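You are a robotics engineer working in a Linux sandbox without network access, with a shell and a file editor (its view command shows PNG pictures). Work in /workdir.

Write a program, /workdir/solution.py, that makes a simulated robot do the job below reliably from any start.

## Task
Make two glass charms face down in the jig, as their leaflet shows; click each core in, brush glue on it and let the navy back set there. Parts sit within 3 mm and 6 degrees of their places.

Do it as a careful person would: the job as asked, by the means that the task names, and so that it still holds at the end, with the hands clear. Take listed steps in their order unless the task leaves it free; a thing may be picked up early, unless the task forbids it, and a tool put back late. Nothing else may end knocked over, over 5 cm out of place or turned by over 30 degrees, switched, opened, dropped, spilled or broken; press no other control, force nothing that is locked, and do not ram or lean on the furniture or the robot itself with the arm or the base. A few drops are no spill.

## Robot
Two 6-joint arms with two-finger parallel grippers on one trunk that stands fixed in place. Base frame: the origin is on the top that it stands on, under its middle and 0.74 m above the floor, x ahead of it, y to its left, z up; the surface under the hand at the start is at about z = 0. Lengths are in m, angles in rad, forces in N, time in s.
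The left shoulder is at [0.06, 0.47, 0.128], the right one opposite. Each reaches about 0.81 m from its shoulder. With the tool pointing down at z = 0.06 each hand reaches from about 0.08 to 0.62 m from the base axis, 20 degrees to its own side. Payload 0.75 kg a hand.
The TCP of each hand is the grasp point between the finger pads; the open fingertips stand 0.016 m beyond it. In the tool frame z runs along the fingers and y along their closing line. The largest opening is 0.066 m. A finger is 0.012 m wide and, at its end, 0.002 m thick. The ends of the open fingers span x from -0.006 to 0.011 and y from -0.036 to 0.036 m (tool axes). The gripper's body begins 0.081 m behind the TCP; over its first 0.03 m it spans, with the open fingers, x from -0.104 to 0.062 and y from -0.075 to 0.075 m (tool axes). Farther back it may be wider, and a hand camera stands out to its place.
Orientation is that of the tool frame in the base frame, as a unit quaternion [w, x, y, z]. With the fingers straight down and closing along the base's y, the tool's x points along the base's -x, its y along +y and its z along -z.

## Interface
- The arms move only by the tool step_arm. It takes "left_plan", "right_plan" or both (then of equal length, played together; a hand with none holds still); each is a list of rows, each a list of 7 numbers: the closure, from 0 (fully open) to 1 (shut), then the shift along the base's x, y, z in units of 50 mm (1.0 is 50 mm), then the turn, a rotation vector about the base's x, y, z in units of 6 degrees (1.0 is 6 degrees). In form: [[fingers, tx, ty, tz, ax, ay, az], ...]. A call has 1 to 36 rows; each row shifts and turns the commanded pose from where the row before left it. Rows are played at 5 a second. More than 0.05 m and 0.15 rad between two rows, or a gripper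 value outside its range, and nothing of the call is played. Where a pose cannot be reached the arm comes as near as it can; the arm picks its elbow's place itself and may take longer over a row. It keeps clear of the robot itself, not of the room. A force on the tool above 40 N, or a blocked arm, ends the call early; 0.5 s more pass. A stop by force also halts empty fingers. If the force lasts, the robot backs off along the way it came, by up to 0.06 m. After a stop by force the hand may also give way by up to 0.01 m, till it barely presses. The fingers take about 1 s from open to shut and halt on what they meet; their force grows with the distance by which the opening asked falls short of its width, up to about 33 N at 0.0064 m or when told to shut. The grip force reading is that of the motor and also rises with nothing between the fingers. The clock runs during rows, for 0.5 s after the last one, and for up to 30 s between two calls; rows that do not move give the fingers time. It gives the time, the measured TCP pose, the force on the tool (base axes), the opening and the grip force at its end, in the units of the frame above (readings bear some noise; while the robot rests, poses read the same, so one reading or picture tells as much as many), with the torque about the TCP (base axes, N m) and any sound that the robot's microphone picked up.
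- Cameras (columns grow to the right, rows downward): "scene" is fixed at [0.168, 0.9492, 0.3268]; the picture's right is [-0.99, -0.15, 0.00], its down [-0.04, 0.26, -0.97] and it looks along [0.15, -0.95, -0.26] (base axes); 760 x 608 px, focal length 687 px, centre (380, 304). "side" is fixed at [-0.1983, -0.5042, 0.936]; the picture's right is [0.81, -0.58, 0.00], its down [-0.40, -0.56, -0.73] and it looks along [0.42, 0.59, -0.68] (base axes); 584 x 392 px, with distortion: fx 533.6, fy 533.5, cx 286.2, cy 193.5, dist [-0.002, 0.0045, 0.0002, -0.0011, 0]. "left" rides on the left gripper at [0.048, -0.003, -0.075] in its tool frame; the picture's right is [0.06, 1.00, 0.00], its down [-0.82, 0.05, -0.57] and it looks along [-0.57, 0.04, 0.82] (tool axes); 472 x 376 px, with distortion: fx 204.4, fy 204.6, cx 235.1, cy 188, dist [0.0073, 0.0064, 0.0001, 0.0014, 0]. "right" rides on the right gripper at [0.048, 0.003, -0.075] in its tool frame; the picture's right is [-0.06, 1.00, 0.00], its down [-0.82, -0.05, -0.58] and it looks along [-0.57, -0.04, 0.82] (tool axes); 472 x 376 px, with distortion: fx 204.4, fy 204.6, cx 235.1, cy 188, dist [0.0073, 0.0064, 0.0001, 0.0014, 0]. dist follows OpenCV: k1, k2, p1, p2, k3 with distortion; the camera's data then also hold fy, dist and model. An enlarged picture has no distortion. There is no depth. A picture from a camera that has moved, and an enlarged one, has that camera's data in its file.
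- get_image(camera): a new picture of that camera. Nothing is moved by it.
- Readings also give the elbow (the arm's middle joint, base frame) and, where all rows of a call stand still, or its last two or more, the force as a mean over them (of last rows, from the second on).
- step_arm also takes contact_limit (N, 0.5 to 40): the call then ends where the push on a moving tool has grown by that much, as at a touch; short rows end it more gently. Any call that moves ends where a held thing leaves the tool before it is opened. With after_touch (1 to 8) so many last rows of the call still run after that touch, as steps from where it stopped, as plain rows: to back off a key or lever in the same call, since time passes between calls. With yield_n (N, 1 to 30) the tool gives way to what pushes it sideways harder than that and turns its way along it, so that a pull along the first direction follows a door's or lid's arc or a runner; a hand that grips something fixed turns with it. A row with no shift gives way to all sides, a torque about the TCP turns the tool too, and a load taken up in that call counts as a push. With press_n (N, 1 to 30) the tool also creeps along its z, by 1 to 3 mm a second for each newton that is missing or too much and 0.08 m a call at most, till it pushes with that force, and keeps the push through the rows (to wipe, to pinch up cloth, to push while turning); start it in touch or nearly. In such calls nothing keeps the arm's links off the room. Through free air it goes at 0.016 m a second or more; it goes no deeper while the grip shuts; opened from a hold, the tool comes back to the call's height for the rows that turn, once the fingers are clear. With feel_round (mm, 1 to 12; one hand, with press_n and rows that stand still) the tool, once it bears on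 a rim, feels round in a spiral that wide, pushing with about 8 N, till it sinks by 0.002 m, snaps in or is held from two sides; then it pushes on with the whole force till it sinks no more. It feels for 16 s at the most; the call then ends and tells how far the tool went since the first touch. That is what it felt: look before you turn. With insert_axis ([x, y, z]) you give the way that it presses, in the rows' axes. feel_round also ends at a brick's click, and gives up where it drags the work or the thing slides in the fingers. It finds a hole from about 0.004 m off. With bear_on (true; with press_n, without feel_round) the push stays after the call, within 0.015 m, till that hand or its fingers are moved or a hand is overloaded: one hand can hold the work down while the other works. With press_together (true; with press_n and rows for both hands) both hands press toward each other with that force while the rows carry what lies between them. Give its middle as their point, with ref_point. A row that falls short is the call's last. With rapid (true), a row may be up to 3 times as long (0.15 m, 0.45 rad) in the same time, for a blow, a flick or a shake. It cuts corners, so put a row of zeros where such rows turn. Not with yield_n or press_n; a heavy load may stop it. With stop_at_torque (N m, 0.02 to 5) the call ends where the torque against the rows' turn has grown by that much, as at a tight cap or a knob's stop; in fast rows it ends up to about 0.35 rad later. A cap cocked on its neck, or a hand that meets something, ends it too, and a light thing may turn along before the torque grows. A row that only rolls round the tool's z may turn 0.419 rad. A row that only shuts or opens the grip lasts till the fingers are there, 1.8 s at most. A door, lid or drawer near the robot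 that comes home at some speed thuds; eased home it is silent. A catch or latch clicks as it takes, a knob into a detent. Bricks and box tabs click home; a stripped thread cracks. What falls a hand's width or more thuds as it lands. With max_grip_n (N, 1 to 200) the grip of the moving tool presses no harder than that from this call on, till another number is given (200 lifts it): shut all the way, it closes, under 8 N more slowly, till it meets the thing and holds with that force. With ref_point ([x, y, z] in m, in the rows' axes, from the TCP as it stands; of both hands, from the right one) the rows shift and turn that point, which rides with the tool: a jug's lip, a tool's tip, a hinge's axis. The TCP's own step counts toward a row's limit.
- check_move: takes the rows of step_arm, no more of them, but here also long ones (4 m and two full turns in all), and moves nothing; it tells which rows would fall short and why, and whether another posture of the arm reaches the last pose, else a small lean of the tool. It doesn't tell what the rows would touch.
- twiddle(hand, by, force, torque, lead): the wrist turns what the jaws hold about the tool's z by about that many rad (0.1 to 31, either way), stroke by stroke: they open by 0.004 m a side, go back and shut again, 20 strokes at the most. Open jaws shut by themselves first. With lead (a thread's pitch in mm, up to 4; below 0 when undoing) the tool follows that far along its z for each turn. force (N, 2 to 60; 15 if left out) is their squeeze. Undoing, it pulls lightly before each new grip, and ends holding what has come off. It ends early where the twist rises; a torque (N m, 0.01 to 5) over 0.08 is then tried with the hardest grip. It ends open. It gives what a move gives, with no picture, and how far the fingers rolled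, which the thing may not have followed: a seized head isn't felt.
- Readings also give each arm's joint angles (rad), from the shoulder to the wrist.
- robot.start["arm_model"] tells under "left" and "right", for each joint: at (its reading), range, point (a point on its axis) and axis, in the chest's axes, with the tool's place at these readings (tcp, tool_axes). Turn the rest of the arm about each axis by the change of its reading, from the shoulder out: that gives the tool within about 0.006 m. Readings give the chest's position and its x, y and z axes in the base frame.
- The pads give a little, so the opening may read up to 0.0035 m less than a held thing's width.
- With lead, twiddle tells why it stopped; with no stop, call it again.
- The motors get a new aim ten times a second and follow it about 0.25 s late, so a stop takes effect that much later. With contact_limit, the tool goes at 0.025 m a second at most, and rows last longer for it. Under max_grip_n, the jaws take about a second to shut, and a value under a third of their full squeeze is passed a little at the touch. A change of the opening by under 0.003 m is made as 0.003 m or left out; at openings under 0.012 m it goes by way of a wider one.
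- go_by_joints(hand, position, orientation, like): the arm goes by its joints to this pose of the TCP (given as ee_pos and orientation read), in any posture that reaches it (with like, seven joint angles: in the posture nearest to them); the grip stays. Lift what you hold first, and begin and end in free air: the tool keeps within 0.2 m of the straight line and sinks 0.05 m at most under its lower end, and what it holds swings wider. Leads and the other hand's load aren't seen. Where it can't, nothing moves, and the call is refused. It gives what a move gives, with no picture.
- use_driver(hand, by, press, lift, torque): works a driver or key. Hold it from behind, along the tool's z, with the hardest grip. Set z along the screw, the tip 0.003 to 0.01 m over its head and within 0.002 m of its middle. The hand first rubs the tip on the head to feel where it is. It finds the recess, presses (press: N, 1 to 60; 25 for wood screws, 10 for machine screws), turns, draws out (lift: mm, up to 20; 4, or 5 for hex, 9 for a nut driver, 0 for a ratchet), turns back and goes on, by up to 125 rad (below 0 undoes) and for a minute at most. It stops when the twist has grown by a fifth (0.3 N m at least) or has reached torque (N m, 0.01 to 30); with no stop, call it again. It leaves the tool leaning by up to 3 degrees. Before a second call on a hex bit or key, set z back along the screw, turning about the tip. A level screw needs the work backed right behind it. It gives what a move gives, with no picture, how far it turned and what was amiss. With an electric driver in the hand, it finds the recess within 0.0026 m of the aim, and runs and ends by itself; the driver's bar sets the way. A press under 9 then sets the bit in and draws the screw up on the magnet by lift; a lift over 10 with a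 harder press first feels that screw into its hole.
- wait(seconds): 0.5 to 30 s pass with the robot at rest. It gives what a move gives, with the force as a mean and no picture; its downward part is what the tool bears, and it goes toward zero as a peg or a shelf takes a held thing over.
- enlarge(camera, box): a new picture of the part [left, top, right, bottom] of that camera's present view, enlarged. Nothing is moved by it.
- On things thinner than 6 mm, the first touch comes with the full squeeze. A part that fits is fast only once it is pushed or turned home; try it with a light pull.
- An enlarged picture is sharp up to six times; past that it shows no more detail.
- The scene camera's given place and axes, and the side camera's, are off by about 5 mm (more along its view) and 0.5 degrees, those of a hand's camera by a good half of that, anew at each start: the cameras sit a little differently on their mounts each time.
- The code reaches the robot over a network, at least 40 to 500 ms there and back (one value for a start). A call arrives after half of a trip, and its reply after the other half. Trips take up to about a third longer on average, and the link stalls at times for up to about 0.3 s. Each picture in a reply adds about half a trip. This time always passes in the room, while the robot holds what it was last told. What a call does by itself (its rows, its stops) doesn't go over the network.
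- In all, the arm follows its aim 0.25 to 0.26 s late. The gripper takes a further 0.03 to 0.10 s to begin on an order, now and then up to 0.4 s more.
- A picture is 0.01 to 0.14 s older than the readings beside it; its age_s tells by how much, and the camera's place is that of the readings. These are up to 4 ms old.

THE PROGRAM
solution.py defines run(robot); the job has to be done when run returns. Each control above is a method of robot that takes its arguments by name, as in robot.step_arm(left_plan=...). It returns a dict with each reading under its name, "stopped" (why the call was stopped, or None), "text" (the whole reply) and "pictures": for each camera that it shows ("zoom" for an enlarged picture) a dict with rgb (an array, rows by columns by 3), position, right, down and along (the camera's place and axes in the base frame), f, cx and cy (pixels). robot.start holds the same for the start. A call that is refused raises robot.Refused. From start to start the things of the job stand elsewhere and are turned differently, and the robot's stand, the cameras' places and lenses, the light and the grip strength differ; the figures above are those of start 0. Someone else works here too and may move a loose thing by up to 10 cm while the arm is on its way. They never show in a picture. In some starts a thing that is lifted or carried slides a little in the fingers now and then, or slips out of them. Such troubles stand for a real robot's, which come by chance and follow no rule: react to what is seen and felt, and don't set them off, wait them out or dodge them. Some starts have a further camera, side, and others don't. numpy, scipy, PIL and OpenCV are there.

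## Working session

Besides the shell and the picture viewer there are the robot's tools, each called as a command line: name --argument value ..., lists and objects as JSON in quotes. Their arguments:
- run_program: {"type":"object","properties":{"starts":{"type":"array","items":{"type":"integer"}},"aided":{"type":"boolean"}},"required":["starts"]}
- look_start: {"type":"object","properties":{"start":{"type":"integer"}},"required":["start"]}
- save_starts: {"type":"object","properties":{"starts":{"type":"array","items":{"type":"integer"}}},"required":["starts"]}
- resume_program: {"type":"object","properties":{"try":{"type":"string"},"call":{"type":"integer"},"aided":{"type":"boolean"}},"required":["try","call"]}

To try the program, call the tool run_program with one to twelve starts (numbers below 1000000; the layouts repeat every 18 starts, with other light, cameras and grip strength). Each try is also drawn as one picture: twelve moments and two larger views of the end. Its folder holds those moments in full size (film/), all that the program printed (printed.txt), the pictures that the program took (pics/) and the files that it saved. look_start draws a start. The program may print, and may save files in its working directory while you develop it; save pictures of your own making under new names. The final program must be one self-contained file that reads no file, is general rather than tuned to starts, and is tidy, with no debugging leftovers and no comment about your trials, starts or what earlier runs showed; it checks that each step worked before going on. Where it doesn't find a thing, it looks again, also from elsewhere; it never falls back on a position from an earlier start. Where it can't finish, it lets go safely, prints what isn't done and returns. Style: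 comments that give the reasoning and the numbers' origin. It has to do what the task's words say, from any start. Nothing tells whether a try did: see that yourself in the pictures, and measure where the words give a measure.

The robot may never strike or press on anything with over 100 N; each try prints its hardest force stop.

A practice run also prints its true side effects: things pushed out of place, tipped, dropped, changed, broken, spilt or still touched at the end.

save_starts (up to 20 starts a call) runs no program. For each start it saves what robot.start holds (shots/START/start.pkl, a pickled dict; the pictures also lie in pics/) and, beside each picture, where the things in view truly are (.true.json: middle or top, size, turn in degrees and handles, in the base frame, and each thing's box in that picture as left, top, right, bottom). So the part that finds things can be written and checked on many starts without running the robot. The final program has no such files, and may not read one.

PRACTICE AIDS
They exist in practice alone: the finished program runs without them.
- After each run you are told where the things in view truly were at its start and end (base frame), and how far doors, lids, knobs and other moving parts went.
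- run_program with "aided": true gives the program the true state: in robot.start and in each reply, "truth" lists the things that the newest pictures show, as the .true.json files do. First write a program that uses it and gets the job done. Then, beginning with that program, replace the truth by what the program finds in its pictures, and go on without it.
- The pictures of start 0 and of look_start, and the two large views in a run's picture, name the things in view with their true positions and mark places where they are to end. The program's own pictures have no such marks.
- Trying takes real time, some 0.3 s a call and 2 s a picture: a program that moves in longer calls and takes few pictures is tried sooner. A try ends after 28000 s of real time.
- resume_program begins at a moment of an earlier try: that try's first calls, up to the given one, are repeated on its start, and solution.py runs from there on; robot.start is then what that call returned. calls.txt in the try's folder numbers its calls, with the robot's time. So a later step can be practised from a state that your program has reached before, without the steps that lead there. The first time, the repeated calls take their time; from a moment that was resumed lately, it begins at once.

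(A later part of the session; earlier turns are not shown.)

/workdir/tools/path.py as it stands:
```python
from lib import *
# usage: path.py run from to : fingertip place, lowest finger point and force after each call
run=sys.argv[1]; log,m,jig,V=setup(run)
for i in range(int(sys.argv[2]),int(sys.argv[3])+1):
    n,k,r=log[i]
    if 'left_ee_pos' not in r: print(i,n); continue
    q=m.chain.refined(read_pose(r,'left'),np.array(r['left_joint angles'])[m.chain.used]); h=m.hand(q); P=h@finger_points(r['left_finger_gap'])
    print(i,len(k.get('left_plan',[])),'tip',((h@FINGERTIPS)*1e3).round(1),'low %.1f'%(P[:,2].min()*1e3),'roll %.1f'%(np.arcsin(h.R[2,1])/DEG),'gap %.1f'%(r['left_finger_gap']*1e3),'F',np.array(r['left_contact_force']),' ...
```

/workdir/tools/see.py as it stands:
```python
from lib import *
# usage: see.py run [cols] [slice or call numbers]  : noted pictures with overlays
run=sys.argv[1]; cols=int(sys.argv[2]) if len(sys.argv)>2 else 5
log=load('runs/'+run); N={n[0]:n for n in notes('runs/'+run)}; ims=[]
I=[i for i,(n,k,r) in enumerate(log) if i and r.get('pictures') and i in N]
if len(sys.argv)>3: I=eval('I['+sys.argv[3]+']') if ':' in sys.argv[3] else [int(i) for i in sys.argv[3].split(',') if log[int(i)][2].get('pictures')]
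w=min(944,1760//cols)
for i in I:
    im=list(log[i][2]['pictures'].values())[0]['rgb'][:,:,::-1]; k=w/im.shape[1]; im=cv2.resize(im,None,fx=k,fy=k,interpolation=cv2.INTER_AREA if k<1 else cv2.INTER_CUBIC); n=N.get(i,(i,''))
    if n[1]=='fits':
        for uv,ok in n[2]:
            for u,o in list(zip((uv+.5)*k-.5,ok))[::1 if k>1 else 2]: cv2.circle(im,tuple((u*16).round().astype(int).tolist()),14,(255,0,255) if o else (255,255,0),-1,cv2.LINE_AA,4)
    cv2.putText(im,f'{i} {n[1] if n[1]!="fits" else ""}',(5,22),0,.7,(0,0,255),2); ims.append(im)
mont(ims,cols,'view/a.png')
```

resume_program --try "055_start20" --call 99 --aided true

```text
start 20: the program ran to its end; ended at 673 s after 194 calls; force stops 0; side effects: none; picture: runs/056_start20/film.png
truly, at the start (base frame, m): brass bezel middle [0.177, 0.315, 0.006], turned 99.0 degrees; glass cabochon middle [0.215, 0.418, 0.018], turned -83.0 degrees; picture disc middle [0.304, 0.359, 0.019], turned -83.0 degrees; navy card back middle [0.375, 0.368, 0.019], turned -83.0 degrees; brass bezel middle [0.2, 0.001, 0.004], turned 162.0 degrees; glass cabochon middle [0.304, -0.028, 0.018], turned -93.0 degrees; picture disc middle [0.387, 0.038, 0.019], turned -93.0 degrees; navy card back middle [0.459, 0.035, 0.019], turned -93.0 degrees; inked core middle [0.295, 0.428, 0.02], turned -83.0 degrees; inked core middle [0.384, -0.032, 0.02], turned -93.0 degrees; album page middle [0.425, -0.501, 0.017], turned -90.0 degrees; album page middle [0.425, -0.413, 0.017], turned -90.0 degrees; nut board middle [0.295, -0.475, 0.004], turned -90.0 degrees; album front cover middle [0.425, -0.325, 0.018], turned -90.0 degrees; page board middle [0.425, -0.325, 0.008], turned -90.0 degrees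; sample charm middle [0.368, 0.438, 0.014], turned -83.0 degrees
truly, at the end (base frame, m): brass bezel middle [0.345, 0.25, 0.024], turned -91.0 degrees; glass cabochon middle [0.216, 0.418, 0.021], turned -141.0 degrees; picture disc middle [0.304, 0.359, 0.019], turned -147.0 degrees; navy card back middle [0.375, 0.368, 0.019], turned -140.0 degrees; brass bezel middle [0.344, 0.169, 0.024], turned -90.0 degrees; glass cabochon middle [0.304, -0.028, 0.018], turned -93.0 degrees; picture disc middle [0.387, 0.038, 0.019], turned -93.0 degrees; navy card back middle [0.459, 0.035, 0.019], turned -93.0 degrees; inked core middle [0.293, 0.429, 0.02], turned -146.0 degrees; inked core middle [0.384, -0.032, 0.02], turned -93.0 degrees; sample charm middle [0.368, 0.438, 0.014], turned -83.0 degrees; left layer board middle [0.294, 0.393, 0.009], turned -83.0 degrees; album page middle [0.425, -0.501, 0.017], turned -90.0 degrees; album page middle [0.425, -0.413, 0.017], turned -90.0 degrees; nut board middle [0.295, -0.475, 0.004], turned -90.0 degrees; album front cover middle [0.425, -0.325, 0.018], turned -90.0 degrees
 12 ! picture held tilt 1 off [4. 2. 2.] tip [360. 127.  55.] gap 37.4
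 19 ! picture down tilt 26 off [ 5. -1.  1.] tip [-12.  -0.  -7.] gap 37.4
 21 ! picture down2 tilt 48 off [ 6. -1.  2.] tip [-11.  -1. -20.] gap 37.4
 28 ! picture turned tilt 49 off [ 4. -0.  2.] tip [-23.  -0.   6.] gap 37.4
 33 ! picture in0 tilt 87 off [ 5. -1.  1.] tip [0. 1. 7.] gap 37.4
 38 ! picture in24 tilt 156 off [ 4. -0.  2.] tip [24. -0.  6.] gap 37.4
 46 ! picture stand tilt 174 off [4. 2. 3.] tip [360. 127.  17.] gap 37.4
 50 ! picture end tilt 180 off [  5.   3. -34.] tip [359. 126.  53.] gap 65.9
 60 ! glass held tilt 1 off [ 4.  1. -0.] tip [269. 185.  55.] gap 37.4
 67 ! glass down tilt 30 off [ 5.  0. -1.] tip [-11.  -0.  -7.] gap 37.4
 69 ! glass down2 tilt 50 off [ 7.  0. -0.] tip [-11.  -0. -19.] gap 37.4
 76 ! glass turned tilt 51 off [ 4. -1. -1.] tip [-25.   0.   7.] gap 37.4
 81 ! glass in0 tilt 90 off [ 3. -1.  1.] tip [-1. -0.  7.] gap 37.4
 86 ! glass in24 tilt 159 off [ 5. -0.  4.] tip [24. -0.  6.] gap 37.2
 94 ! glass stand tilt 170 off [4. 1. 5.] tip [271. 185.  19.] gap 37.2
 98 ! glass end tilt 180 off [  4.   2. -33.] tip [270. 185.  54.] gap 65.9
108 ! inked held tilt 0 off [4. 2. 1.] tip [349. 196.  54.] gap 37.4
115 ! inked down tilt 27 off [ 5. -1.  1.] tip [-12.  -1.  -6.] gap 37.4
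117 ! inked down2 tilt 50 off [ 5. -1.  1.] tip [-11.  -0. -19.] gap 37.4
124 ! inked turned tilt 50 off [ 5. -1.  1.] tip [-25.  -0.   7.] gap 37.4
129 ! inked in0 tilt 87 off [ 5. -0. -1.] tip [-1.  0.  7.] gap 37.2
134 ! inked in24 tilt 163 off [ 3. -0.  1.] tip [23. -0.  6.] gap 37.2
142 ! inked stand tilt 176 off [1. 2. 1.] tip [350. 197.  19.] gap 37.2
146 ! inked end tilt 180 off [  2.   2. -33.] tip [349. 197.  53.] gap 65.9
156 ! navy held tilt 0 off [4. 2. 3.] tip [430. 137.  49.] gap 37.4
163 ! navy down tilt 23 off [ 6. -0.  3.] tip [-13.  -1.  -8.] gap 37.4
165 ! navy down2 tilt 47 off [ 6. -0.  3.] tip [-12.   0. -19.] gap 37.4
172 ! navy turned tilt 48 off [ 5. -0.  2.] tip [-25.  -0.   6.] gap 37.4
177 ! navy in0 tilt 90 off [ 5. -1.  3.] tip [0. 1. 6.] gap 37.4
182 ! navy in24 tilt 155 off [ 4. -1.  3.] tip [24.  0.  5.] gap 37.4
190 ! navy stand tilt 168 off [4. 2. 4.] tip [431. 137.  17.] gap 37.2
194 ! navy end tilt 180 off [  5.   3. -30.] tip [429. 136.  49.] gap 65.9
```

```bash
cd /workdir && python tools/see.py 056_start20 4 50,98,146,194,60,94,142,108 && cp view/a.png view/b.png && python tools/see.py 055_start27 3 130,132,124 && python - <<'E'
import cv2,numpy as np
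a,b=cv2.imread('/workdir/view/a.png'),cv2.imread('/workdir/view/b.png'); w=min(a.shape[1],b.shape[1]); cv2.imwrite('/workdir/view/a.png',np.vstack([b[:,:w],a[:,:w]]))
E
```

```text
(no output)
```

View /workdir/view/a.png

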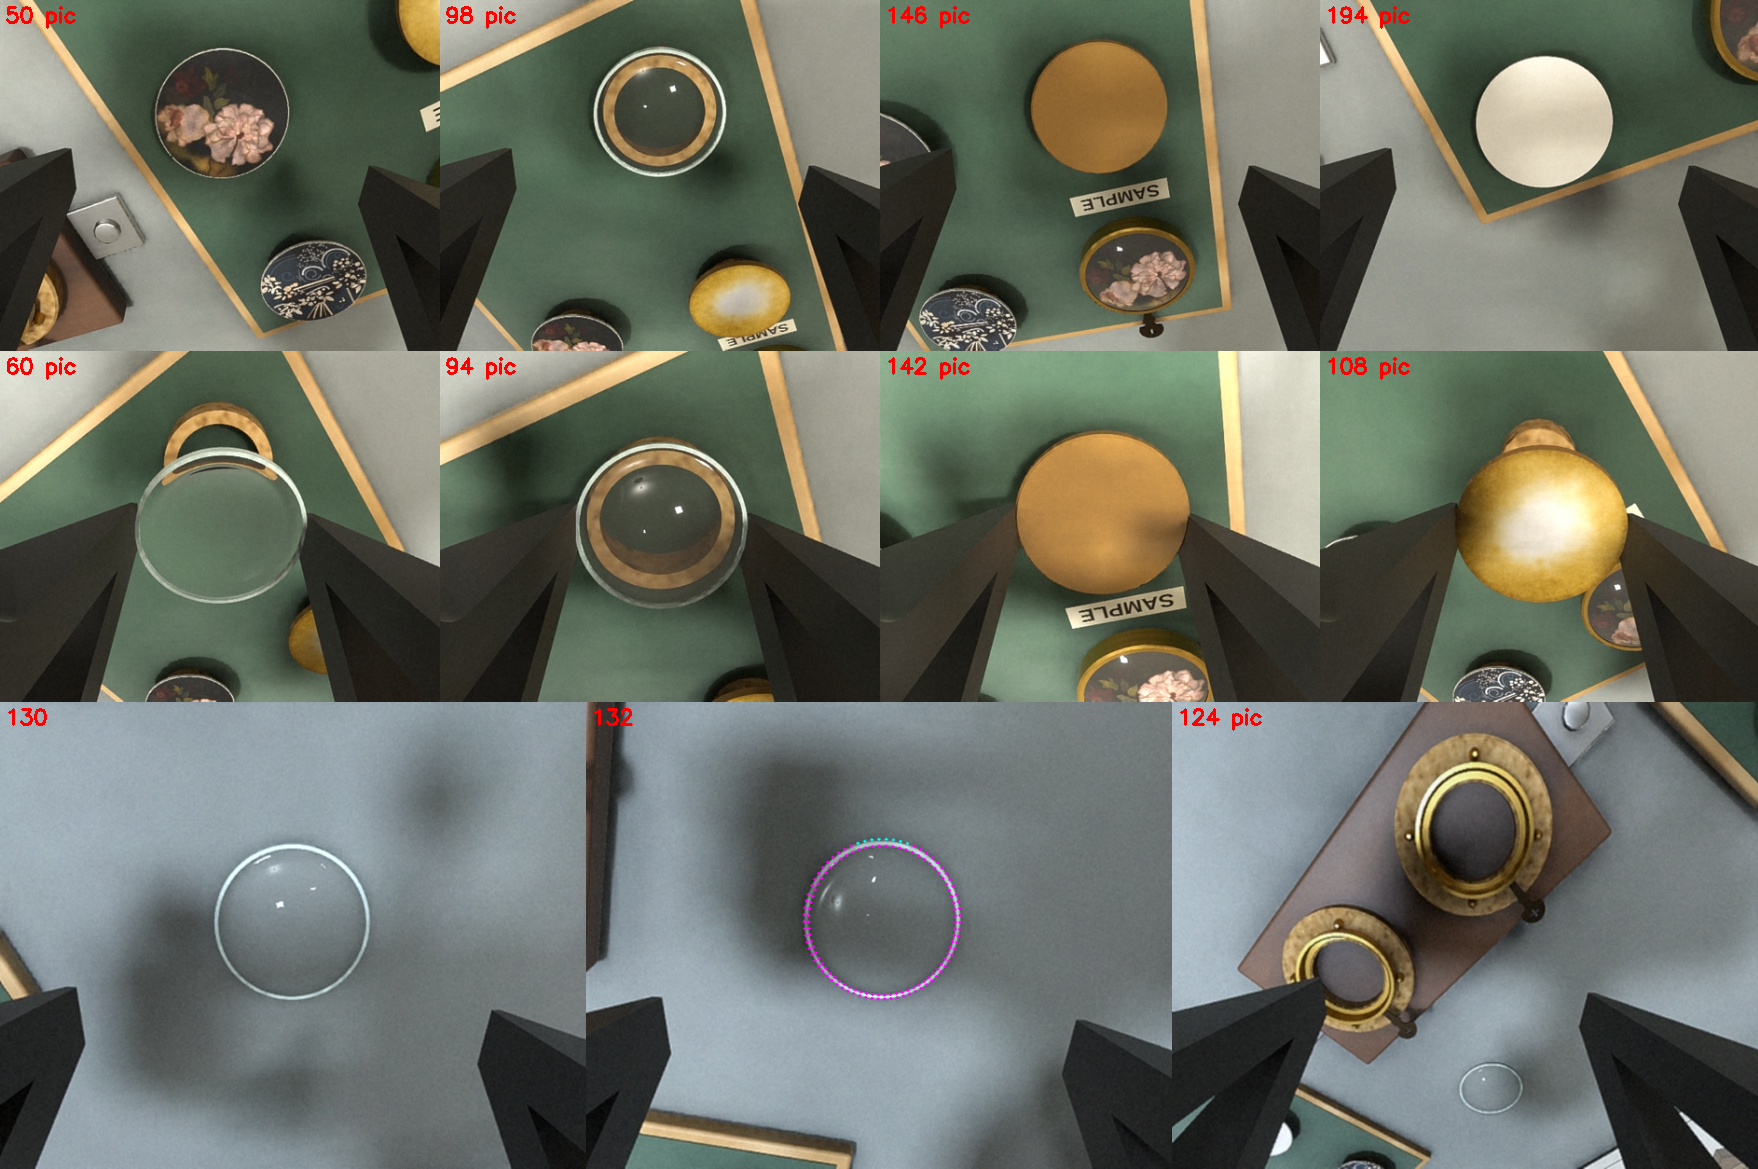

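```bash
cd /workdir && grep -A8 -E "^17[0-9] picture|^18[0-9] picture" runs/055_start23/log.txt | cut -c1-110 | head -20; sed -n '/^18[0-9] Trouble/,/^20[0-9]/p' runs/055_start23/log.txt | cut -c1-110; echo; grep "inspect" runs/055_start25/log.txt | cut -c1-100; echo; python tools/path.py 055_start28 150 165 | cut -c1-60 | paste - - ; grep -B6 "come to rest" runs/055_start28/log.txt | cut -c1-100; python tools/see.py 055_start23 3 184,187,190
```

```text
172 picture -1 [0.35 0.58 1.1 ] 1.0 yaw -93 lean 0
178    pick [-0.41  0.5  -0.63]
184    held [-0.13  0.36  0.53] -0.5 0.93
184 Trouble: the jig isn't seen clearly.
187    held [-0.09  0.18  0.55] -0.2 0.94
187 Trouble: the jig isn't seen clearly.
190    held [ 0.2  -0.43 -0.03] 0.0 0.95
190 Trouble: the jig isn't seen clearly.
193    held [-0.12  0.18  0.06] 0.1 0.96
184 Trouble: the jig isn't seen clearly.
187    held [-0.09  0.18  0.55] -0.2 0.94
187 Trouble: the jig isn't seen clearly.
190    held [ 0.2  -0.43 -0.03] 0.0 0.95
190 Trouble: the jig isn't seen clearly.
193    held [-0.12  0.18  0.06] 0.1 0.96
193    nest [ 0.24 -0.04  0.78] 0.59 [-0.7 -0.2] 0.91
196    lay [-0.22  0.21 -0.34]
201    nest [0.06 0.16 0.2 ] 0.88 [-0.68 -0.27] 0.84

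 65    inspect tab 1 0.95 TRUE bra(295,201 y-89 t0 z28)
132    inspect tab 0 0.91 TRUE bra(294,120 y-90 t0 z28)
155    inspect tab 0 0 TRUE bra(295,201 y-89 t0 z28) gla(285,200 y-86 t0 z23)
182    inspect tab 0 0 TRUE bra(294,120 y-90 t0 z28) gla(285,120 y-85 t0 z23)
263    inspect tab 0 0 TRUE bra(294,201 y-85 t0 z28) gla(284,200 y-82 t0 z23) pic(285,200 y-32 t0 z2
302    inspect tab 0 0 TRUE bra(294,120 y-90 t0 z28) gla(285,120 y-85 t0 z23) pic(285,120 y-97 t0 z2
326    inspect tab 0 0 TRUE bra(294,201 y-85 t0 z28) gla(284,200 y-82 t0 z23) pic(285,200 y-32 t0 z2
361    inspect tab 0 0 TRUE bra(294,120 y-90 t0 z28) gla(285,120 y-85 t0 z23) pic(285,120 y-97 t0 z2
468    inspect tab 2 0 TRUE bra(293,201 y-85 t0 z28) gla(284,200 y-82 t0 z23) pic(284,200 y-31 t0 z2
498    inspect tab -2 0 TRUE bra(294,120 y-90 t0 z28) gla(284,121 y-85 t0 z23) pic(284,120 y-97 t0 z

150 20 tip [207.7 450.   33.6] low 33.1 roll -0.1 gap 51.3 F	151 20 tip [206.  453.3  33.9] low 33.2 roll -0.4 gap 51.3 F
152 20 tip [208.1 452.1  34.2] low 33.7 roll -0.1 gap 51.3 F	153 20 tip [208.8 452.7  32.8] low 32.3 roll -0.0 gap 51.3 F
154 20 tip [208.  452.6  34.3] low 33.8 roll -0.1 gap 51.3 F	155 20 tip [208.3 452.9  33.6] low 33.1 roll -0.0 gap 51.3 F
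156 20 tip [206.9 454.8  36.4] low 35.9 roll -0.1 gap 51.3 F	157 20 tip [207.3 454.4  36.8] low 36.3 roll -0.1 gap 51.3 F
158 20 tip [207.7 452.8  35.4] low 34.9 roll -0.1 gap 51.3 F	159 20 tip [208.5 452.9  33.9] low 33.4 roll -0.1 gap 51.3 F
160 20 tip [205.2 455.1  36. ] low 35.3 roll -0.4 gap 51.3 F	161 20 tip [208.9 450.7  31.2] low 30.7 roll -0.1 gap 51.3 F
162 20 tip [209.6 451.4  31.8] low 31.3 roll -0.1 gap 51.3 F	163 20 tip [208.2 453.3  34.9] low 34.4 roll -0.1 gap 51.3 F
164 20 tip [207.9 453.3  35.4] low 34.9 roll -0.1 gap 51.3 F	165 20 tip [207.  454.9  36.8] low 36.2 roll -0.2 gap 51.3 F
133    held [0.28 0.36 0.31] 0.6 0.93
134   tab 0
139    lay [-0.13  0.13 -0.33]
144    inspect tab 1 0.92 TRUE bra(294,119 y-89 t0 z28)
144    bezel at [-0.16 -0.74 -0.29] 0
148 glass 1 [ 0.06 -0.2   1.64] 0.89 yaw -50 lean -5
165 Trouble: the hand doesn't come to rest at its place.
```

View /workdir/view/a.png

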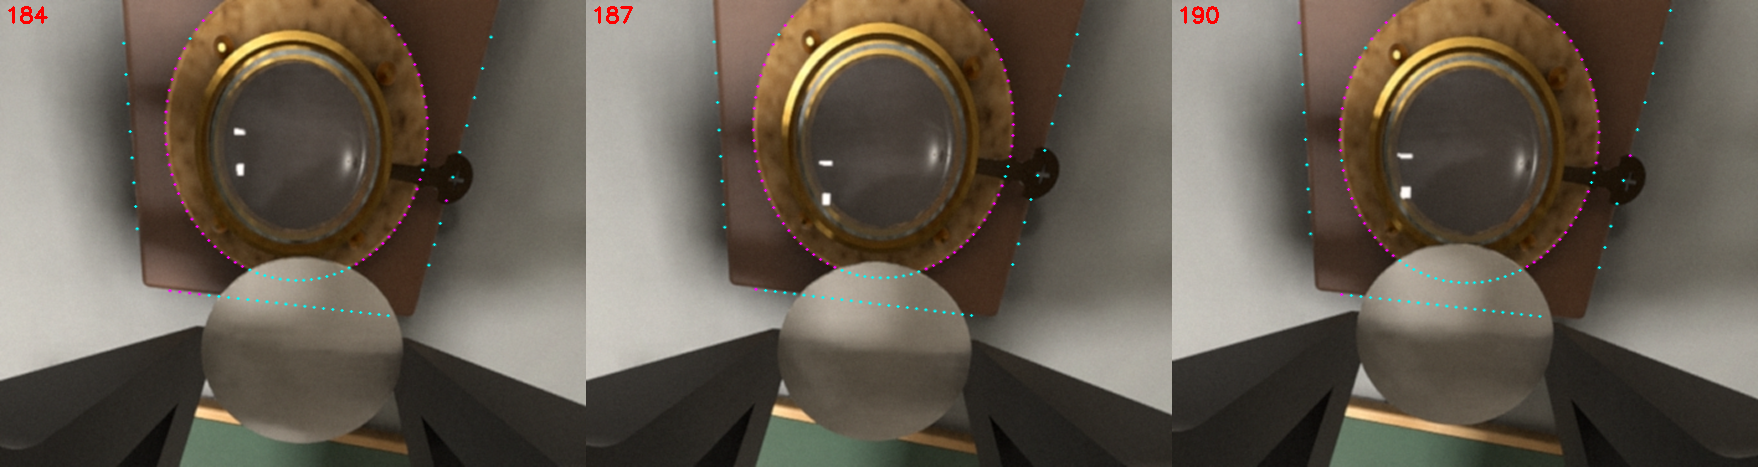

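```bash
cd /workdir && wc -l src/*.py && cat src/10_core.py src/20_shapes.py
```

```text
   380 src/10_core.py
   224 src/20_shapes.py
   225 src/30_find.py
   175 src/40_arm.py
   117 src/50_room.py
   328 src/60_bench.py
   584 src/70_job.py
     4 src/80_run.py
  2037 total
from itertools import product

import cv2
import numpy as np
from scipy.ndimage import distance_transform_edt, gaussian_filter1d, maximum_filter1d, uniform_filter1d
from scipy.spatial.transform import Rotation

MM = 0.001
DEG = np.pi / 180
X, Y, Z = np.eye(3)


# ---------------------------------------------------------------- geometry

def unit(v):
    v = np.asarray(v, float)
    return v / np.linalg.norm(v, axis=-1, keepdims=True)


def wrap(angle):
    return (angle + np.pi) % (2 * np.pi) - np.pi


def turn(vector):
    """The rotation matrix of a rotation vector."""
    return cv2.Rodrigues(np.array(vector, float))[0]


def turn_between(first, second):
    """The rotation vector, in base axes, that takes one orientation to another."""
    return Rotation.from_matrix(second @ first.T).as_rotvec()


class Pose:
    """A frame: the orientation R and the origin p. `a @ b` chains frames or maps points."""

    def __init__(self, R=np.eye(3), p=(0, 0, 0)):
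        self.R, self.p = R, np.array(p, float)

    def __matmul__(self, other):
        if isinstance(other, Pose):
            return Pose(self.R @ other.R, self.R @ other.p + self.p)
        return np.asarray(other) @ self.R.T + self.p

    def inverse(self):
        return Pose(self.R.T, -self.R.T @ self.p)

    def shifted(self, by):
        return Pose(self.R, self.p + by)

    def nudged(self, x):
        """Shifted by x[:3] and turned about its own origin by x[3:], both in base axes."""
        return Pose(turn(x[3:]) @ self.R, self.p + x[:3])

    @property
    def yaw(self):
        return np.arctan2(self.R[1, 0], self.R[0, 0])

    @property
    def slant(self):
        return np.arccos(np.clip(self.R[2, 2], -1, 1))


def flat(x, y, z, yaw=0.0):
    return Pose(turn(Z * yaw), (x, y, z))


def pointing(yaw, lean):
    """The tool's orientation: fingers down, leaning by `lean` toward the heading `yaw`.

    The closing line stays level, and the hand camera is on the side opposite to `yaw`.
    """
    return turn(Z * yaw) @ turn(-Y * lean) @ np.diag([-1.0, 1, -1])


def least_squares(misfit, sigma, softness, start=None, rounds=5):
    """Gauss-Newton with a prior of width `sigma` about zero.

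    Misfits beyond `softness` count less and less (Cauchy), as they are mostly wrong matches.
    """
    sigma = np.asarray(sigma, float)
    x = np.zeros(len(sigma)) if start is None else start / sigma
    for _ in range(rounds):
        r = misfit(x * sigma)
        J = np.stack([misfit((x + 1e-3 * e) * sigma) - r for e in np.eye(len(x))], 1) / 1e-3
        step = np.zeros(len(x))
        for _ in range(3):
            w = 1 / (1 + ((r + J @ step) / softness) ** 2) / softness ** 2
            H = J.T @ (w[:, None] * J) + np.eye(len(x))
            step = -np.linalg.solve(H, J.T @ (w * r) + x)
        x = x + step
    return x * sigma


class Chain:
    """The six joints of an arm, from robot.start["arm_model"]."""

    def __init__(self, start, hand):
        model, chest = start["arm_model"][hand], np.array(start["chest position"])
        ranges = np.array(model["range"])
        self.used = ranges[:, 1] > ranges[:, 0]
        self.low, self.high = ranges[self.used].T
        self.at = np.array(model["at"])[self.used]
        self.points = np.array(model["point"])[self.used] + chest
        self.axes = unit(np.array(model["axis"])[self.used])
        self.tool = Pose(Rotation.from_matrix(np.array(model["tool_axes"]).T).as_matrix(),
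                         model["tcp"] + chest)

    def links(self, q):
        """The tool's pose, and each joint's axis and point, at the angles q."""
        frame, axes, points = Pose(), [], []
        for axis, point, angle in zip(self.axes, self.points, q - self.at):
            axes.append(frame.R @ axis)
            points.append(frame @ point)
            R = turn(axis * angle)
            frame = frame @ Pose(R, point - R @ point)
        return frame @ self.tool, np.array(axes), np.array(points)

    def forward(self, q):
        return self.links(q)[0]

    def inverse(self, goal, q):
        """The angles near q that put the tool at `goal`, or None if there are none."""
        q = np.array(q, float)
        for _ in range(40):
            tool, axes, points = self.links(q)
            error = np.r_[goal.p - tool.p, turn_between(tool.R, goal.R)]
            if np.abs(error).max() < 1e-6:
                return q
            J = np.vstack([np.cross(axes, tool.p - points).T, axes.T])
            step = np.linalg.solve(J.T @ J + 1e-6 * np.eye(6), J.T @ error)
            q += step / max(1, np.abs(step).max() / 0.3)
        return None

    def refined(self, tool, q):
        """Read angles are rounded more coarsely than the read pose; this makes them agree."""
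        finer = self.inverse(tool, q)
        return q if finer is None else finer


class Model:
    """Where the hand and its camera truly are when the motors read certain angles.

    The readings are wrong by a constant angle at each joint, the arm's foot isn't quite level
    and the camera sits a little off its mount. `errors` holds the camera's shift and turn (6),
    the angles of joints 2 to 6 and the foot's tilt (2). An error of joint 1 would turn
    everything alike, so it doesn't matter.
    """
    # The robot's description gives about 3 mm and 0.3 degrees for the camera, and up to
    # 6 degrees for the hand; most of that arises in the three light wrist joints.
    SPREAD = np.r_[[3 * MM] * 3, [0.4 * DEG] * 3, [0.4 * DEG] * 2, [3 * DEG] * 3, [0.5 * DEG] * 2]

    def __init__(self, start):
        self.chain = Chain(start, "left")
        self.given_mount = self.chain.tool.inverse() @ given_pose(start["pictures"]["left"])
        self.set(np.zeros(len(self.SPREAD)))

    def set(self, errors):
        pivot, tilt = self.chain.points[0], turn([*errors[11:13], 0])
        self.mount = self.given_mount.nudged(errors[:6])
        self.offsets = np.r_[0, errors[6:11]]
        self.foot = Pose(tilt, pivot - tilt @ pivot)

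    def hand(self, q):
        return self.foot @ self.chain.forward(q + self.offsets)

    def camera(self, q):
        return self.hand(q) @ self.mount


def given_pose(picture):
    axes = np.array([picture["right"], picture["down"], picture["along"]]).T
    return Pose(Rotation.from_matrix(axes).as_matrix(), picture["position"])


# ---------------------------------------------------------------- pictures

class View:
    """One picture of the hand camera, with the joint angles and the opening it was taken at."""

    def __init__(self, picture, model, q, gap):
        self.model, self.gap, self.f = model, gap, picture["f"]
        # The given centre counts from the picture's corner, arrays from the first pixel's middle.
        self.centre = np.array([picture["cx"], picture["cy"]]) - 0.5
        rgb = np.asarray(picture["rgb"])
        if "dist" in picture:
            lens = np.array([[self.f, 0, self.centre[0]], [0, self.f, self.centre[1]], [0, 0, 1]])
            given = lens.copy()
            given[1, 1] = picture["fy"]
            rgb = cv2.undistort(rgb, given, np.array(picture["dist"], float), None, lens)
        self.rgb = cv2.GaussianBlur(rgb.astype(np.float32), (0, 0), 0.9)
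        self.size = np.array(rgb.shape[1::-1])
        self.q = model.chain.refined(given_pose(picture) @ model.given_mount.inverse(), q)

    @property
    def camera(self):
        return self.model.camera(self.q)

    @property
    def hand(self):
        return self.model.hand(self.q)

    def pixels(self, camera, points):
        local = (points - camera.p) @ camera.R
        return self.centre + self.f * local[..., :2] / np.maximum(local[..., 2:], 5 * MM)

    def sample(self, uv):
        uv = uv.astype(np.float32)
        return cv2.remap(self.rgb, uv[..., 0], uv[..., 1], cv2.INTER_CUBIC,
                         borderMode=cv2.BORDER_REPLICATE).clip(0, 255)

    def inside(self, uv, margin=8):
        return ((uv > margin) & (uv < self.size - 1 - margin)).all(-1)

    def free(self, uv, margin=1.5 * MM):
        """Which of these pixels lie in the picture and are not behind a finger."""
        free = self.inside(uv)
        for side in (-1, 1):
            corners = self.pixels(self.model.mount, finger_corners(side, self.gap))
            # The finger fills the angle that its three outline edges enclose.
            middle, hidden = (corners[0] + corners[3]) / 2, True
            for a, b in zip(corners[:-1], corners[1:]):
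                across = unit([b[1] - a[1], a[0] - b[0]])
                across *= np.sign((middle - a) @ across)
                hidden = hidden & ((uv - a) @ across > -margin * self.f / 0.1)
            free &= ~hidden
        return free


class Outline:
    """Points on the edges of a thing, in its own frame.

    Each has the edge's direction, a direction across it, and the change of log colour
    expected when crossing that way (zero for any change). Such ratios don't depend on
    exposure or colour cast.
    """

    def __init__(self, points, along, across, change):
        self.columns = [np.broadcast_to(np.array(c, float), np.shape(points))
                        for c in (points, along, across, change)]
        self.points, self.along, self.across, self.change = self.columns

    def __add__(self, other):
        return Outline(*map(np.concatenate, zip(self.columns, other.columns)))

    def __getitem__(self, chosen):
        return Outline(*(column[chosen] for column in self.columns))

    def __len__(self):
        return len(self.points)

    def placed(self, pose):
        return Outline(pose @ self.points, self.along @ pose.R.T, self.across @ pose.R.T, self.change)

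    def facing(self, eye):
        """How much the wall under each point faces the eye, from -1 to 1."""
        return (unit(eye - self.points) * self.across).sum(1)


def spokes(count):
    angles = np.arange(count) * 2 * np.pi / count
    return np.stack([np.cos(angles), np.sin(angles), 0 * angles], 1)


def circle(radius, z, change, count=72):
    out = spokes(count)
    return Outline(radius * out + z * Z, np.cross(Z, out), out, change)


def segment(a, b, across, change, count):
    share = np.linspace(0.1, 0.9, count)[:, None]
    return Outline(a + share * (b - a), unit(b - a), across, change)


class Matches:
    """For each point of an outline, the edge that a picture shows within `reach` pixels."""
    FAINT = 0.045     # a relative change of colour that mere grain can make

    def __init__(self, view, camera, outline, reach, masked=True):
        uv = view.pixels(camera, outline.points)
        seen = view.free(uv) if masked else view.inside(uv)
        if seen.sum() < 6:
            raise Unseen()
        outline, uv = outline[seen], uv[seen]
        along = unit(view.pixels(camera, outline.points + 1e-4 * outline.along) - uv)
        normals = along[:, ::-1] * [1, -1]
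        across = view.pixels(camera, outline.points + 1e-4 * outline.across) - uv
        normals *= np.where((normals * across).sum(1) < 0, -1, 1)[:, None]
        steps = np.arange(-reach - 1.5, reach + 1.6, 0.5)
        line = uv[:, None] + steps[:, None] * normals[:, None]
        # Averaging along the edge takes out the grain.
        colours = sum(view.sample(line + k * along[:, None]) for k in (-1.5, 0, 1.5)) / 3
        level = uniform_filter1d(colours, 17, axis=1, mode="nearest")[:, 2:-2] + 10
        change = (colours[:, 4:] - colours[:, :-4]) / level
        length = np.linalg.norm(outline.change, axis=1)[:, None]
        score = np.where(length > 0, (change * outline.change[:, None]).sum(2) / (length + 1e-9),
                         0.6 * np.linalg.norm(change, axis=2))
        steps = steps[2:-2]
        peak = (score[:, 1:-1] >= score[:, :-2]) & (score[:, 1:-1] >= score[:, 2:])
        weighed = score[:, 1:-1] * peak * np.exp(-0.5 * (steps[1:-1] / reach) ** 2)
        k, rows = weighed.argmax(1) + 1, np.arange(len(uv))
        before, best, after = (score[rows, k + i] for i in (-1, 0, 1))
        self.found = weighed.max(1) > self.FAINT
        self.shift = self.found * (steps[k] + 0.25 * (before - after) / np.minimum(before - 2 * best + after, -1e-9))
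        self.view, self.points, self.uv, self.normals = view, outline.points, uv, normals
        self.steps, self.profile = steps, score.clip(0)

    def moved(self, camera):
        """How many pixels the points move across their edges with another pose of the camera."""
        return ((self.view.pixels(camera, self.points) - self.uv) * self.normals).sum(1)

    def misfit(self, camera):
        return (self.moved(camera) - self.shift) * self.found

    def votes(self, moved, blur, contrast):
        """For each row of point shifts, the sum of the edge strengths that they land on."""
        profile = maximum_filter1d(np.tanh(self.profile / contrast), 1 + 2 * int(blur), axis=1)
        profile = np.pad(gaussian_filter1d(profile, blur, axis=1), ((0, 0), (1, 1)))
        at = np.clip(np.round((moved - self.steps[0]) * 2).astype(int) + 1, 0, profile.shape[1] - 1)
        return profile[np.arange(len(profile)), at].sum(1)


class Unseen(Exception):
    """Too little of an outline lies in a picture."""


def spread(across, up, tilt, yaw=0.0):
    """How far off a guess may be: mm sideways and up, degrees of tilt and of turn."""
    return np.array([across * MM, across * MM, up * MM, tilt * DEG, tilt * DEG, yaw * DEG]) + 1e-6


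class Fit:
    """The pose near `guess` at which a thing's outline lies on the edges in the views.

    `outline` gives the edges that are sharp from an eye's place. Many trial poses vote first,
    so that a pattern or a neighbour's edge can't lead astray; least squares then finish.
    `support` is the share of the outline that has an edge at the end. Edges of more than
    `contrast` count alike.
    """
    TRIALS = np.random.default_rng(0).normal(size=(2500, 6))

    def __init__(self, views, outline, guess, doubt, axes=np.eye(3), contrast=0.2):
        self.cameras, self.pose, self.support, self.matches = [v.camera for v in views], guess, 0.0, []
        self.views, self.outline, self.contrast = views, outline, contrast
        basis = np.kron(np.eye(2), axes) * doubt
        self.posed = lambda x: guess.nudged(basis @ x)
        try:
            x = self.vote(self.vote(self.vote(np.zeros(6), 1), 0.35), 0.12)
            for reach in (4, 2.5):
                self.match(x, reach)
                x = least_squares(self.misfit, np.ones(6), reach / 4, x, 2)
        except Unseen:
            return
        self.pose = self.posed(x)
        self.on_edge = np.concatenate([m.found for m in self.matches]) & (np.abs(self.misfit(x)) < 1.2)
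        self.support = self.on_edge.mean()

    def eyes(self, x):
        back = self.posed(x).inverse()
        return [back @ camera for camera in self.cameras]

    def match(self, x, reach):
        self.matches = [Matches(view, eye, self.outline(eye.p), reach) for view, eye in zip(self.views, self.eyes(x))]

    def misfit(self, x):
        return np.concatenate([m.misfit(eye) for m, eye in zip(self.matches, self.eyes(x))])

    def vote(self, x, width):
        def slopes():
            ahead = [self.eyes(x + 0.01 * e) for e in np.eye(6)]
            return [np.stack([m.moved(eyes[i]) for eyes in ahead]) / 0.01 for i, m in enumerate(self.matches)]
        self.match(x, 1)
        scatter = width * max(np.linalg.norm(s, axis=0).max() for s in slopes())
        if scatter < 0.7:
            return x
        self.match(x, np.ceil(2.5 * scatter) + 1)
        trials = width * self.TRIALS
        votes = sum(m.votes(trials @ s, max(scatter / 4, 1), self.contrast) for m, s in zip(self.matches, slopes()))
        votes /= sum(len(m.points) for m in self.matches)
        return x + trials[np.argmax(votes - 0.008 * ((x + trials) ** 2).sum(1))]


# ---------------------------------------------------------------- shapes
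# Lengths are measured from pictures of the things, in mm.

LIGHTER = np.ones(3)

# A finger's inner face in the tool frame, y counted outward from half the opening: a point
# 25 mm up its back, the two corners of its tip, and a point 25 mm up its front.
FINGER = np.array([[13.4, 13.0, -10.1], [8.6, -0.1, 14.9], [-1.35, -0.1, 15.05], [-10.25, 2.3, -9.95]]) * MM
FINGER_END = 1.8 * MM    # thickness of the tip
PAD_CORNER, PAD_WIDTH = np.array([9.3, 0, 15.8]) * MM, 11 * MM    # the corner on the camera's side
FINGERTIPS = PAD_CORNER - PAD_WIDTH / 2 * X                       # the middle of their ends

NEST_Y = 40 * MM         # the nests' middles along the jig
NEST_TOP = 20 * MM
BOARD_TOP = 8 * MM
BOARD_BORDER, TABLE_BORDER = 4.6 * MM, 6.6 * MM     # the wood round a board's mat and round the grey top


def finger_corners(side, gap):
    return (FINGER + Y * gap / 2) * [1, side, 1]


def grip_point(lean, height):
    """The middle of the pads at this height over their lowest corner, in the tool frame."""
    back = min(height / max(np.sin(abs(lean)), 1e-6), PAD_WIDTH) / 2
    up = (height - back * np.sin(abs(lean))) / np.cos(lean)
    return PAD_CORNER - [back if lean >= 0 else PAD_WIDTH - back, 0, up]


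def finger_points(gap):
    """Points on the fingers' last 25 mm, in the tool frame."""
    half = gap / 2 / MM
    rings = [(15.8, -1.7, 9.5, 2), (11, -3.5, 10, 4.2), (5, -5.5, 11, 7), (-10, -10.5, 13.5, 13)]
    return np.array([(x, side * (half + y), z) for z, front, back, thick in rings for side in (-1, 1)
                     for x in np.linspace(front, back, 4) for y in (0, thick)]) * MM


# The gripper's body (from the robot's description and pictures): the fingers' roots, the rail
# that they run on and, across that, the two camera brackets.
BODY_POINTS = np.array(
    [(x, y, -45) for x in (-20, 28) for y in np.linspace(-60, 60, 7)]
    + [(x, y, z) for x in np.linspace(-34, 36, 4) for y in np.linspace(-75, 75, 9) for z in (-81, -108, -135)]
    + [(x, y, -115) for x in (-20, 28) for y in (-105, 105)]
    + [(x, y, z) for x in (-115, -95, -75, -55, 50, 65) for y in (-32, 0, 32) for z in (-81, -108, -135)]) * MM


def finger_outline(gap):
    edges = []
    for side in (-1, 1):
        back, near, far, front = finger_corners(side, gap)
        edges += [segment(near + side * FINGER_END * Y, back, X, LIGHTER, 16),
                  segment(near, far, -side * Y, LIGHTER, 12),
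                  segment(far, front, -side * Y, LIGHTER, 16)]
    return sum(edges[1:], edges[0])


def jig_outline(eye, empty=True):
    """The jig's edges that turn away from the eye: there no wall or shadow lies beside them."""
    edges = []
    for side in (-1, 1):
        nest = Pose(p=side * NEST_Y * Y)
        rim = circle(29.8 * MM, 19.5 * MM, -LIGHTER, 90).placed(nest)
        edges.append(rim[rim.facing(eye) < -0.05])
        if empty:
            hole = circle(16.35 * MM, 20.4 * MM, LIGHTER, 60).placed(nest)
            edges.append(hole[hole.facing(eye) > 0.05])
    corners = np.array([[1, 1, 1], [-1, 1, 1], [-1, -1, 1], [1, -1, 1]]) * [39.9, 79.9, 11.0] * MM
    for a, b in zip(corners, np.roll(corners, -1, 0)):
        edge = segment(a, b, np.cross(unit(b - a), Z), [-0.1, 0.5, 0.8], 24)   # brown to grey
        passing = edge.points + (eye - edge.points) * (NEST_TOP - a[2]) / (eye[2] - a[2])
        clear = np.hypot(passing[:, 0], np.abs(passing[:, 1]) - NEST_Y) > 32 * MM
        edges.append(edge[clear & (edge.facing(eye) < -0.03)])
    return sum(edges[1:], edges[0])


def board_outline(eye):
    """Where a board's green mat meets its wooden border."""
    corners = np.array([[1, 1, 1], [-1, 1, 1], [-1, -1, 1], [1, -1, 1]]) * [103, 65.3, 8] * MM
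    edges = [segment(a, b, np.cross(unit(b - a), Z), [1, 0.6, 0.3], 20)
             for a, b in zip(corners, np.roll(corners, -1, 0))]
    return sum(edges[1:], edges[0])


def ledge_outline(border):
    """Where the redder border of a board or of the table begins, to both sides of a disc."""
    left, right = (segment(np.array([border, side * 22 * MM, 0]), np.array([border, side * 42 * MM, 0]), -X, [1, 0, -1], 20)
                   for side in (-1, 1))
    return lambda eye: left + right


BEZEL_RADIUS, BEZEL_HEIGHT, BEZEL_MOUTH, BEZEL_LIP = np.array([21.5, 7.8, 20.12, 17.2]) * MM
TAB_TOP = 7.3 * MM
PINS = 24.3 * MM * spokes(8)[1::2]     # around each nest; they leave a bezel 0.8 mm of play


def passing(points, eye, z):
    """How far from the z axis the lines of sight to these points cross the height z."""
    at = points + (eye - points) * (z - points[:, 2:]) / (eye[2] - points[:, 2:])
    return np.hypot(at[:, 0], at[:, 1])


def rim_outline(eye):
    """Both edges of a bezel's top. Polished brass is bright or dark as the light falls."""
    return circle(BEZEL_RADIUS, BEZEL_HEIGHT, 0, 96) + circle(BEZEL_MOUTH, BEZEL_HEIGHT, 0, 96)


class Part:
    """A kind of round part. Its frame is in the middle of its wall's foot.

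    `seat` is the frame's height over the nest when the part is in place, and `stand` its place
    on the left board; the right board is the mirror image. `to_brass` is the change of colour
    from its face to the bezel around it.
    """
    dome, contrast = 0.0, 0.2
    force = 4                 # a card buckles under a hard grip

    def __init__(self, name, radius, height, seat, stand=(0, 0, 0), to_brass=0):
        self.name, self.radius, self.height, self.seat = name, radius * MM, height * MM, seat * MM
        self.stand, self.face = np.array(stand) * MM, circle(self.radius, self.height, to_brass, 96)
        self.points = self.radius * spokes(24) + self.height * Z

    def place(self, side):
        return self.stand * [1, side, 1]

    def outline(self, eye):
        """The far half of the top edge and the near half of the foot."""
        top, foot = circle(self.radius, self.height, 0), circle(self.radius, 0, 0)
        return top[top.facing(eye) < 0] + foot[foot.facing(eye) > 0]

    def in_bezel(self, pose):
        """Its outline in a bezel's frame, less what the bezel's wall hides."""
        face = self.face.placed(pose)
        return lambda eye: face[(face.points[:, 2] > BEZEL_HEIGHT)
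                                | (passing(face.points, eye, BEZEL_HEIGHT) < BEZEL_MOUTH - 0.3 * MM)]


class Bezel(Part):
    """The brass ring. Its x axis runs along its tab."""
    force = 12

    def __init__(self):
        super().__init__("bezel", BEZEL_RADIUS / MM, BEZEL_HEIGHT / MM, 0)
        tab = np.array([(27, 0), (33, -5), (33, 5), (38, -4), (38, 4), (40.5, 0)]) * MM
        self.points = np.vstack([self.points, np.c_[tab, [TAB_TOP] * len(tab)]])

    def outline(self, eye):
        foot, lip = circle(BEZEL_RADIUS, 0, 0), circle(BEZEL_LIP, 1.2 * MM, 0)
        return (rim_outline(eye) + foot[passing(foot.points, eye, BEZEL_HEIGHT) > BEZEL_RADIUS + 0.5 * MM]
                + lip[passing(lip.points, eye, BEZEL_HEIGHT) < BEZEL_MOUTH - 0.5 * MM])


class Glass(Part):
    """Clear but for a pale ring at its rim; its dome hangs under its frame."""
    dome, contrast = 5 * MM, 0.06

    def __init__(self):
        super().__init__("glass", 19, 2, 1.3, (-75, 35, 19))
        # Against the brass the ring looks 0.2 mm wider than it does in the open.
        self.face = circle(19.2 * MM, self.height, (0.1, -0.2, -1), 96) + circle(18.1 * MM, self.height, (0, 0.4, 1), 96)

    def outline(self, eye):
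        return super().outline(eye) + circle(17.9 * MM, self.height, 0)


class Back(Part):
    """Its sharpest edge is where the navy print ends, just inside the pale cut edge."""

    def __init__(self):
        super().__init__("back", 19, 1, 8, (77, -35, 18))
        self.face = circle(18.75 * MM, self.height, LIGHTER, 96)

    def outline(self, eye):
        return self.face


BEZEL, GLASS, BACK = Bezel(), Glass(), Back()
PICTURE = Part("picture", 19, 1, 3.5, (5, -35, 18), (-0.3, -0.6, -1))
CORE = Part("core", 18.9, 3, 6, (5, 35, 18), (-1, -1, -0.6))      # it sinks by 1 mm when it clicks
DISCS = [GLASS, PICTURE, CORE, BACK]

# The brush and its holder share a frame while it stands there: on the table under their middle.
BRUSH_ON_BOARD = Pose(p=np.array([71, -35, 0]) * MM)
SAMPLE_ON_BOARD = Pose(p=np.array([74, 38, 0]) * MM)     # a finished charm, at the same place on the left
BRUSH_GRIP = 70 * MM
BRUSH_RADIUS, BRUSH_TIP, BRUSH_TOP, HOLDER_RADIUS, HOLDER_TOP = np.array([8, 14, 122, 17, 44]) * MM


def flanks(eye, low, high):
    """The two straight edges of an upright cylinder or cone; its ends are (radius, height)."""
    angle, half = np.arctan2(eye[1], eye[0]), np.arccos(low[0] / np.hypot(eye[0], eye[1]))
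    left, right = (segment(low[0] * out + low[1] * Z, high[0] * out + high[1] * Z, out, 0, 24)
                   for out in (turn(Z * (angle + half)) @ X, turn(Z * (angle - half)) @ X))
    return left + right


def band(eye, radius, z, change):
    """The near half of a ring at which an upright cylinder changes colour, going up."""
    ring = circle(radius, z, change, 48)
    ring = ring[ring.facing(eye) > 0.3]
    return Outline(ring.points, ring.along, Z, change)


def holder_outline(eye):
    foot, top = circle(HOLDER_RADIUS, 8 * MM, [-0.2, 1, 0.8]), circle(HOLDER_RADIUS, HOLDER_TOP, 0)
    sight = unit((top.points - eye)[:, :2])
    beside_brush = np.abs(sight[:, 0] * eye[1] - sight[:, 1] * eye[0]) > BRUSH_RADIUS + 1.5 * MM
    return (foot[foot.facing(eye) > 0] + top[beside_brush | (top.facing(eye) > 0)]
            + flanks(eye, (HOLDER_RADIUS, 8 * MM), (HOLDER_RADIUS, HOLDER_TOP)))


def standing_brush_outline(eye):
    """The blue handle with its pale label."""
    return (flanks(eye, (8.1 * MM, HOLDER_TOP), (8.1 * MM, BRUSH_TOP))
            + band(eye, 8.15 * MM, 62.1 * MM, [1, 0.6, 0.3]))


def held_brush_outline(eye):
    """Below the fingers: the label's end, the blue handle, the golden ferrule and the grey bristles."""
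    bristles, ferrule, neck, shoulder, label = np.array(
        [[3.35, 18.2], [3.45, 25.1], [4.5, 38.1], [7.95, 41.5], [8.05, 62.1]]) * MM
    return (flanks(eye, bristles, ferrule) + flanks(eye, ferrule, neck) + flanks(eye, shoulder, label)
            + band(eye, *ferrule, [0.2, 0, -1]) + band(eye, *neck, [-1, -0.3, 0.7]) + band(eye, *label, [1, 0.6, 0.3]))
```

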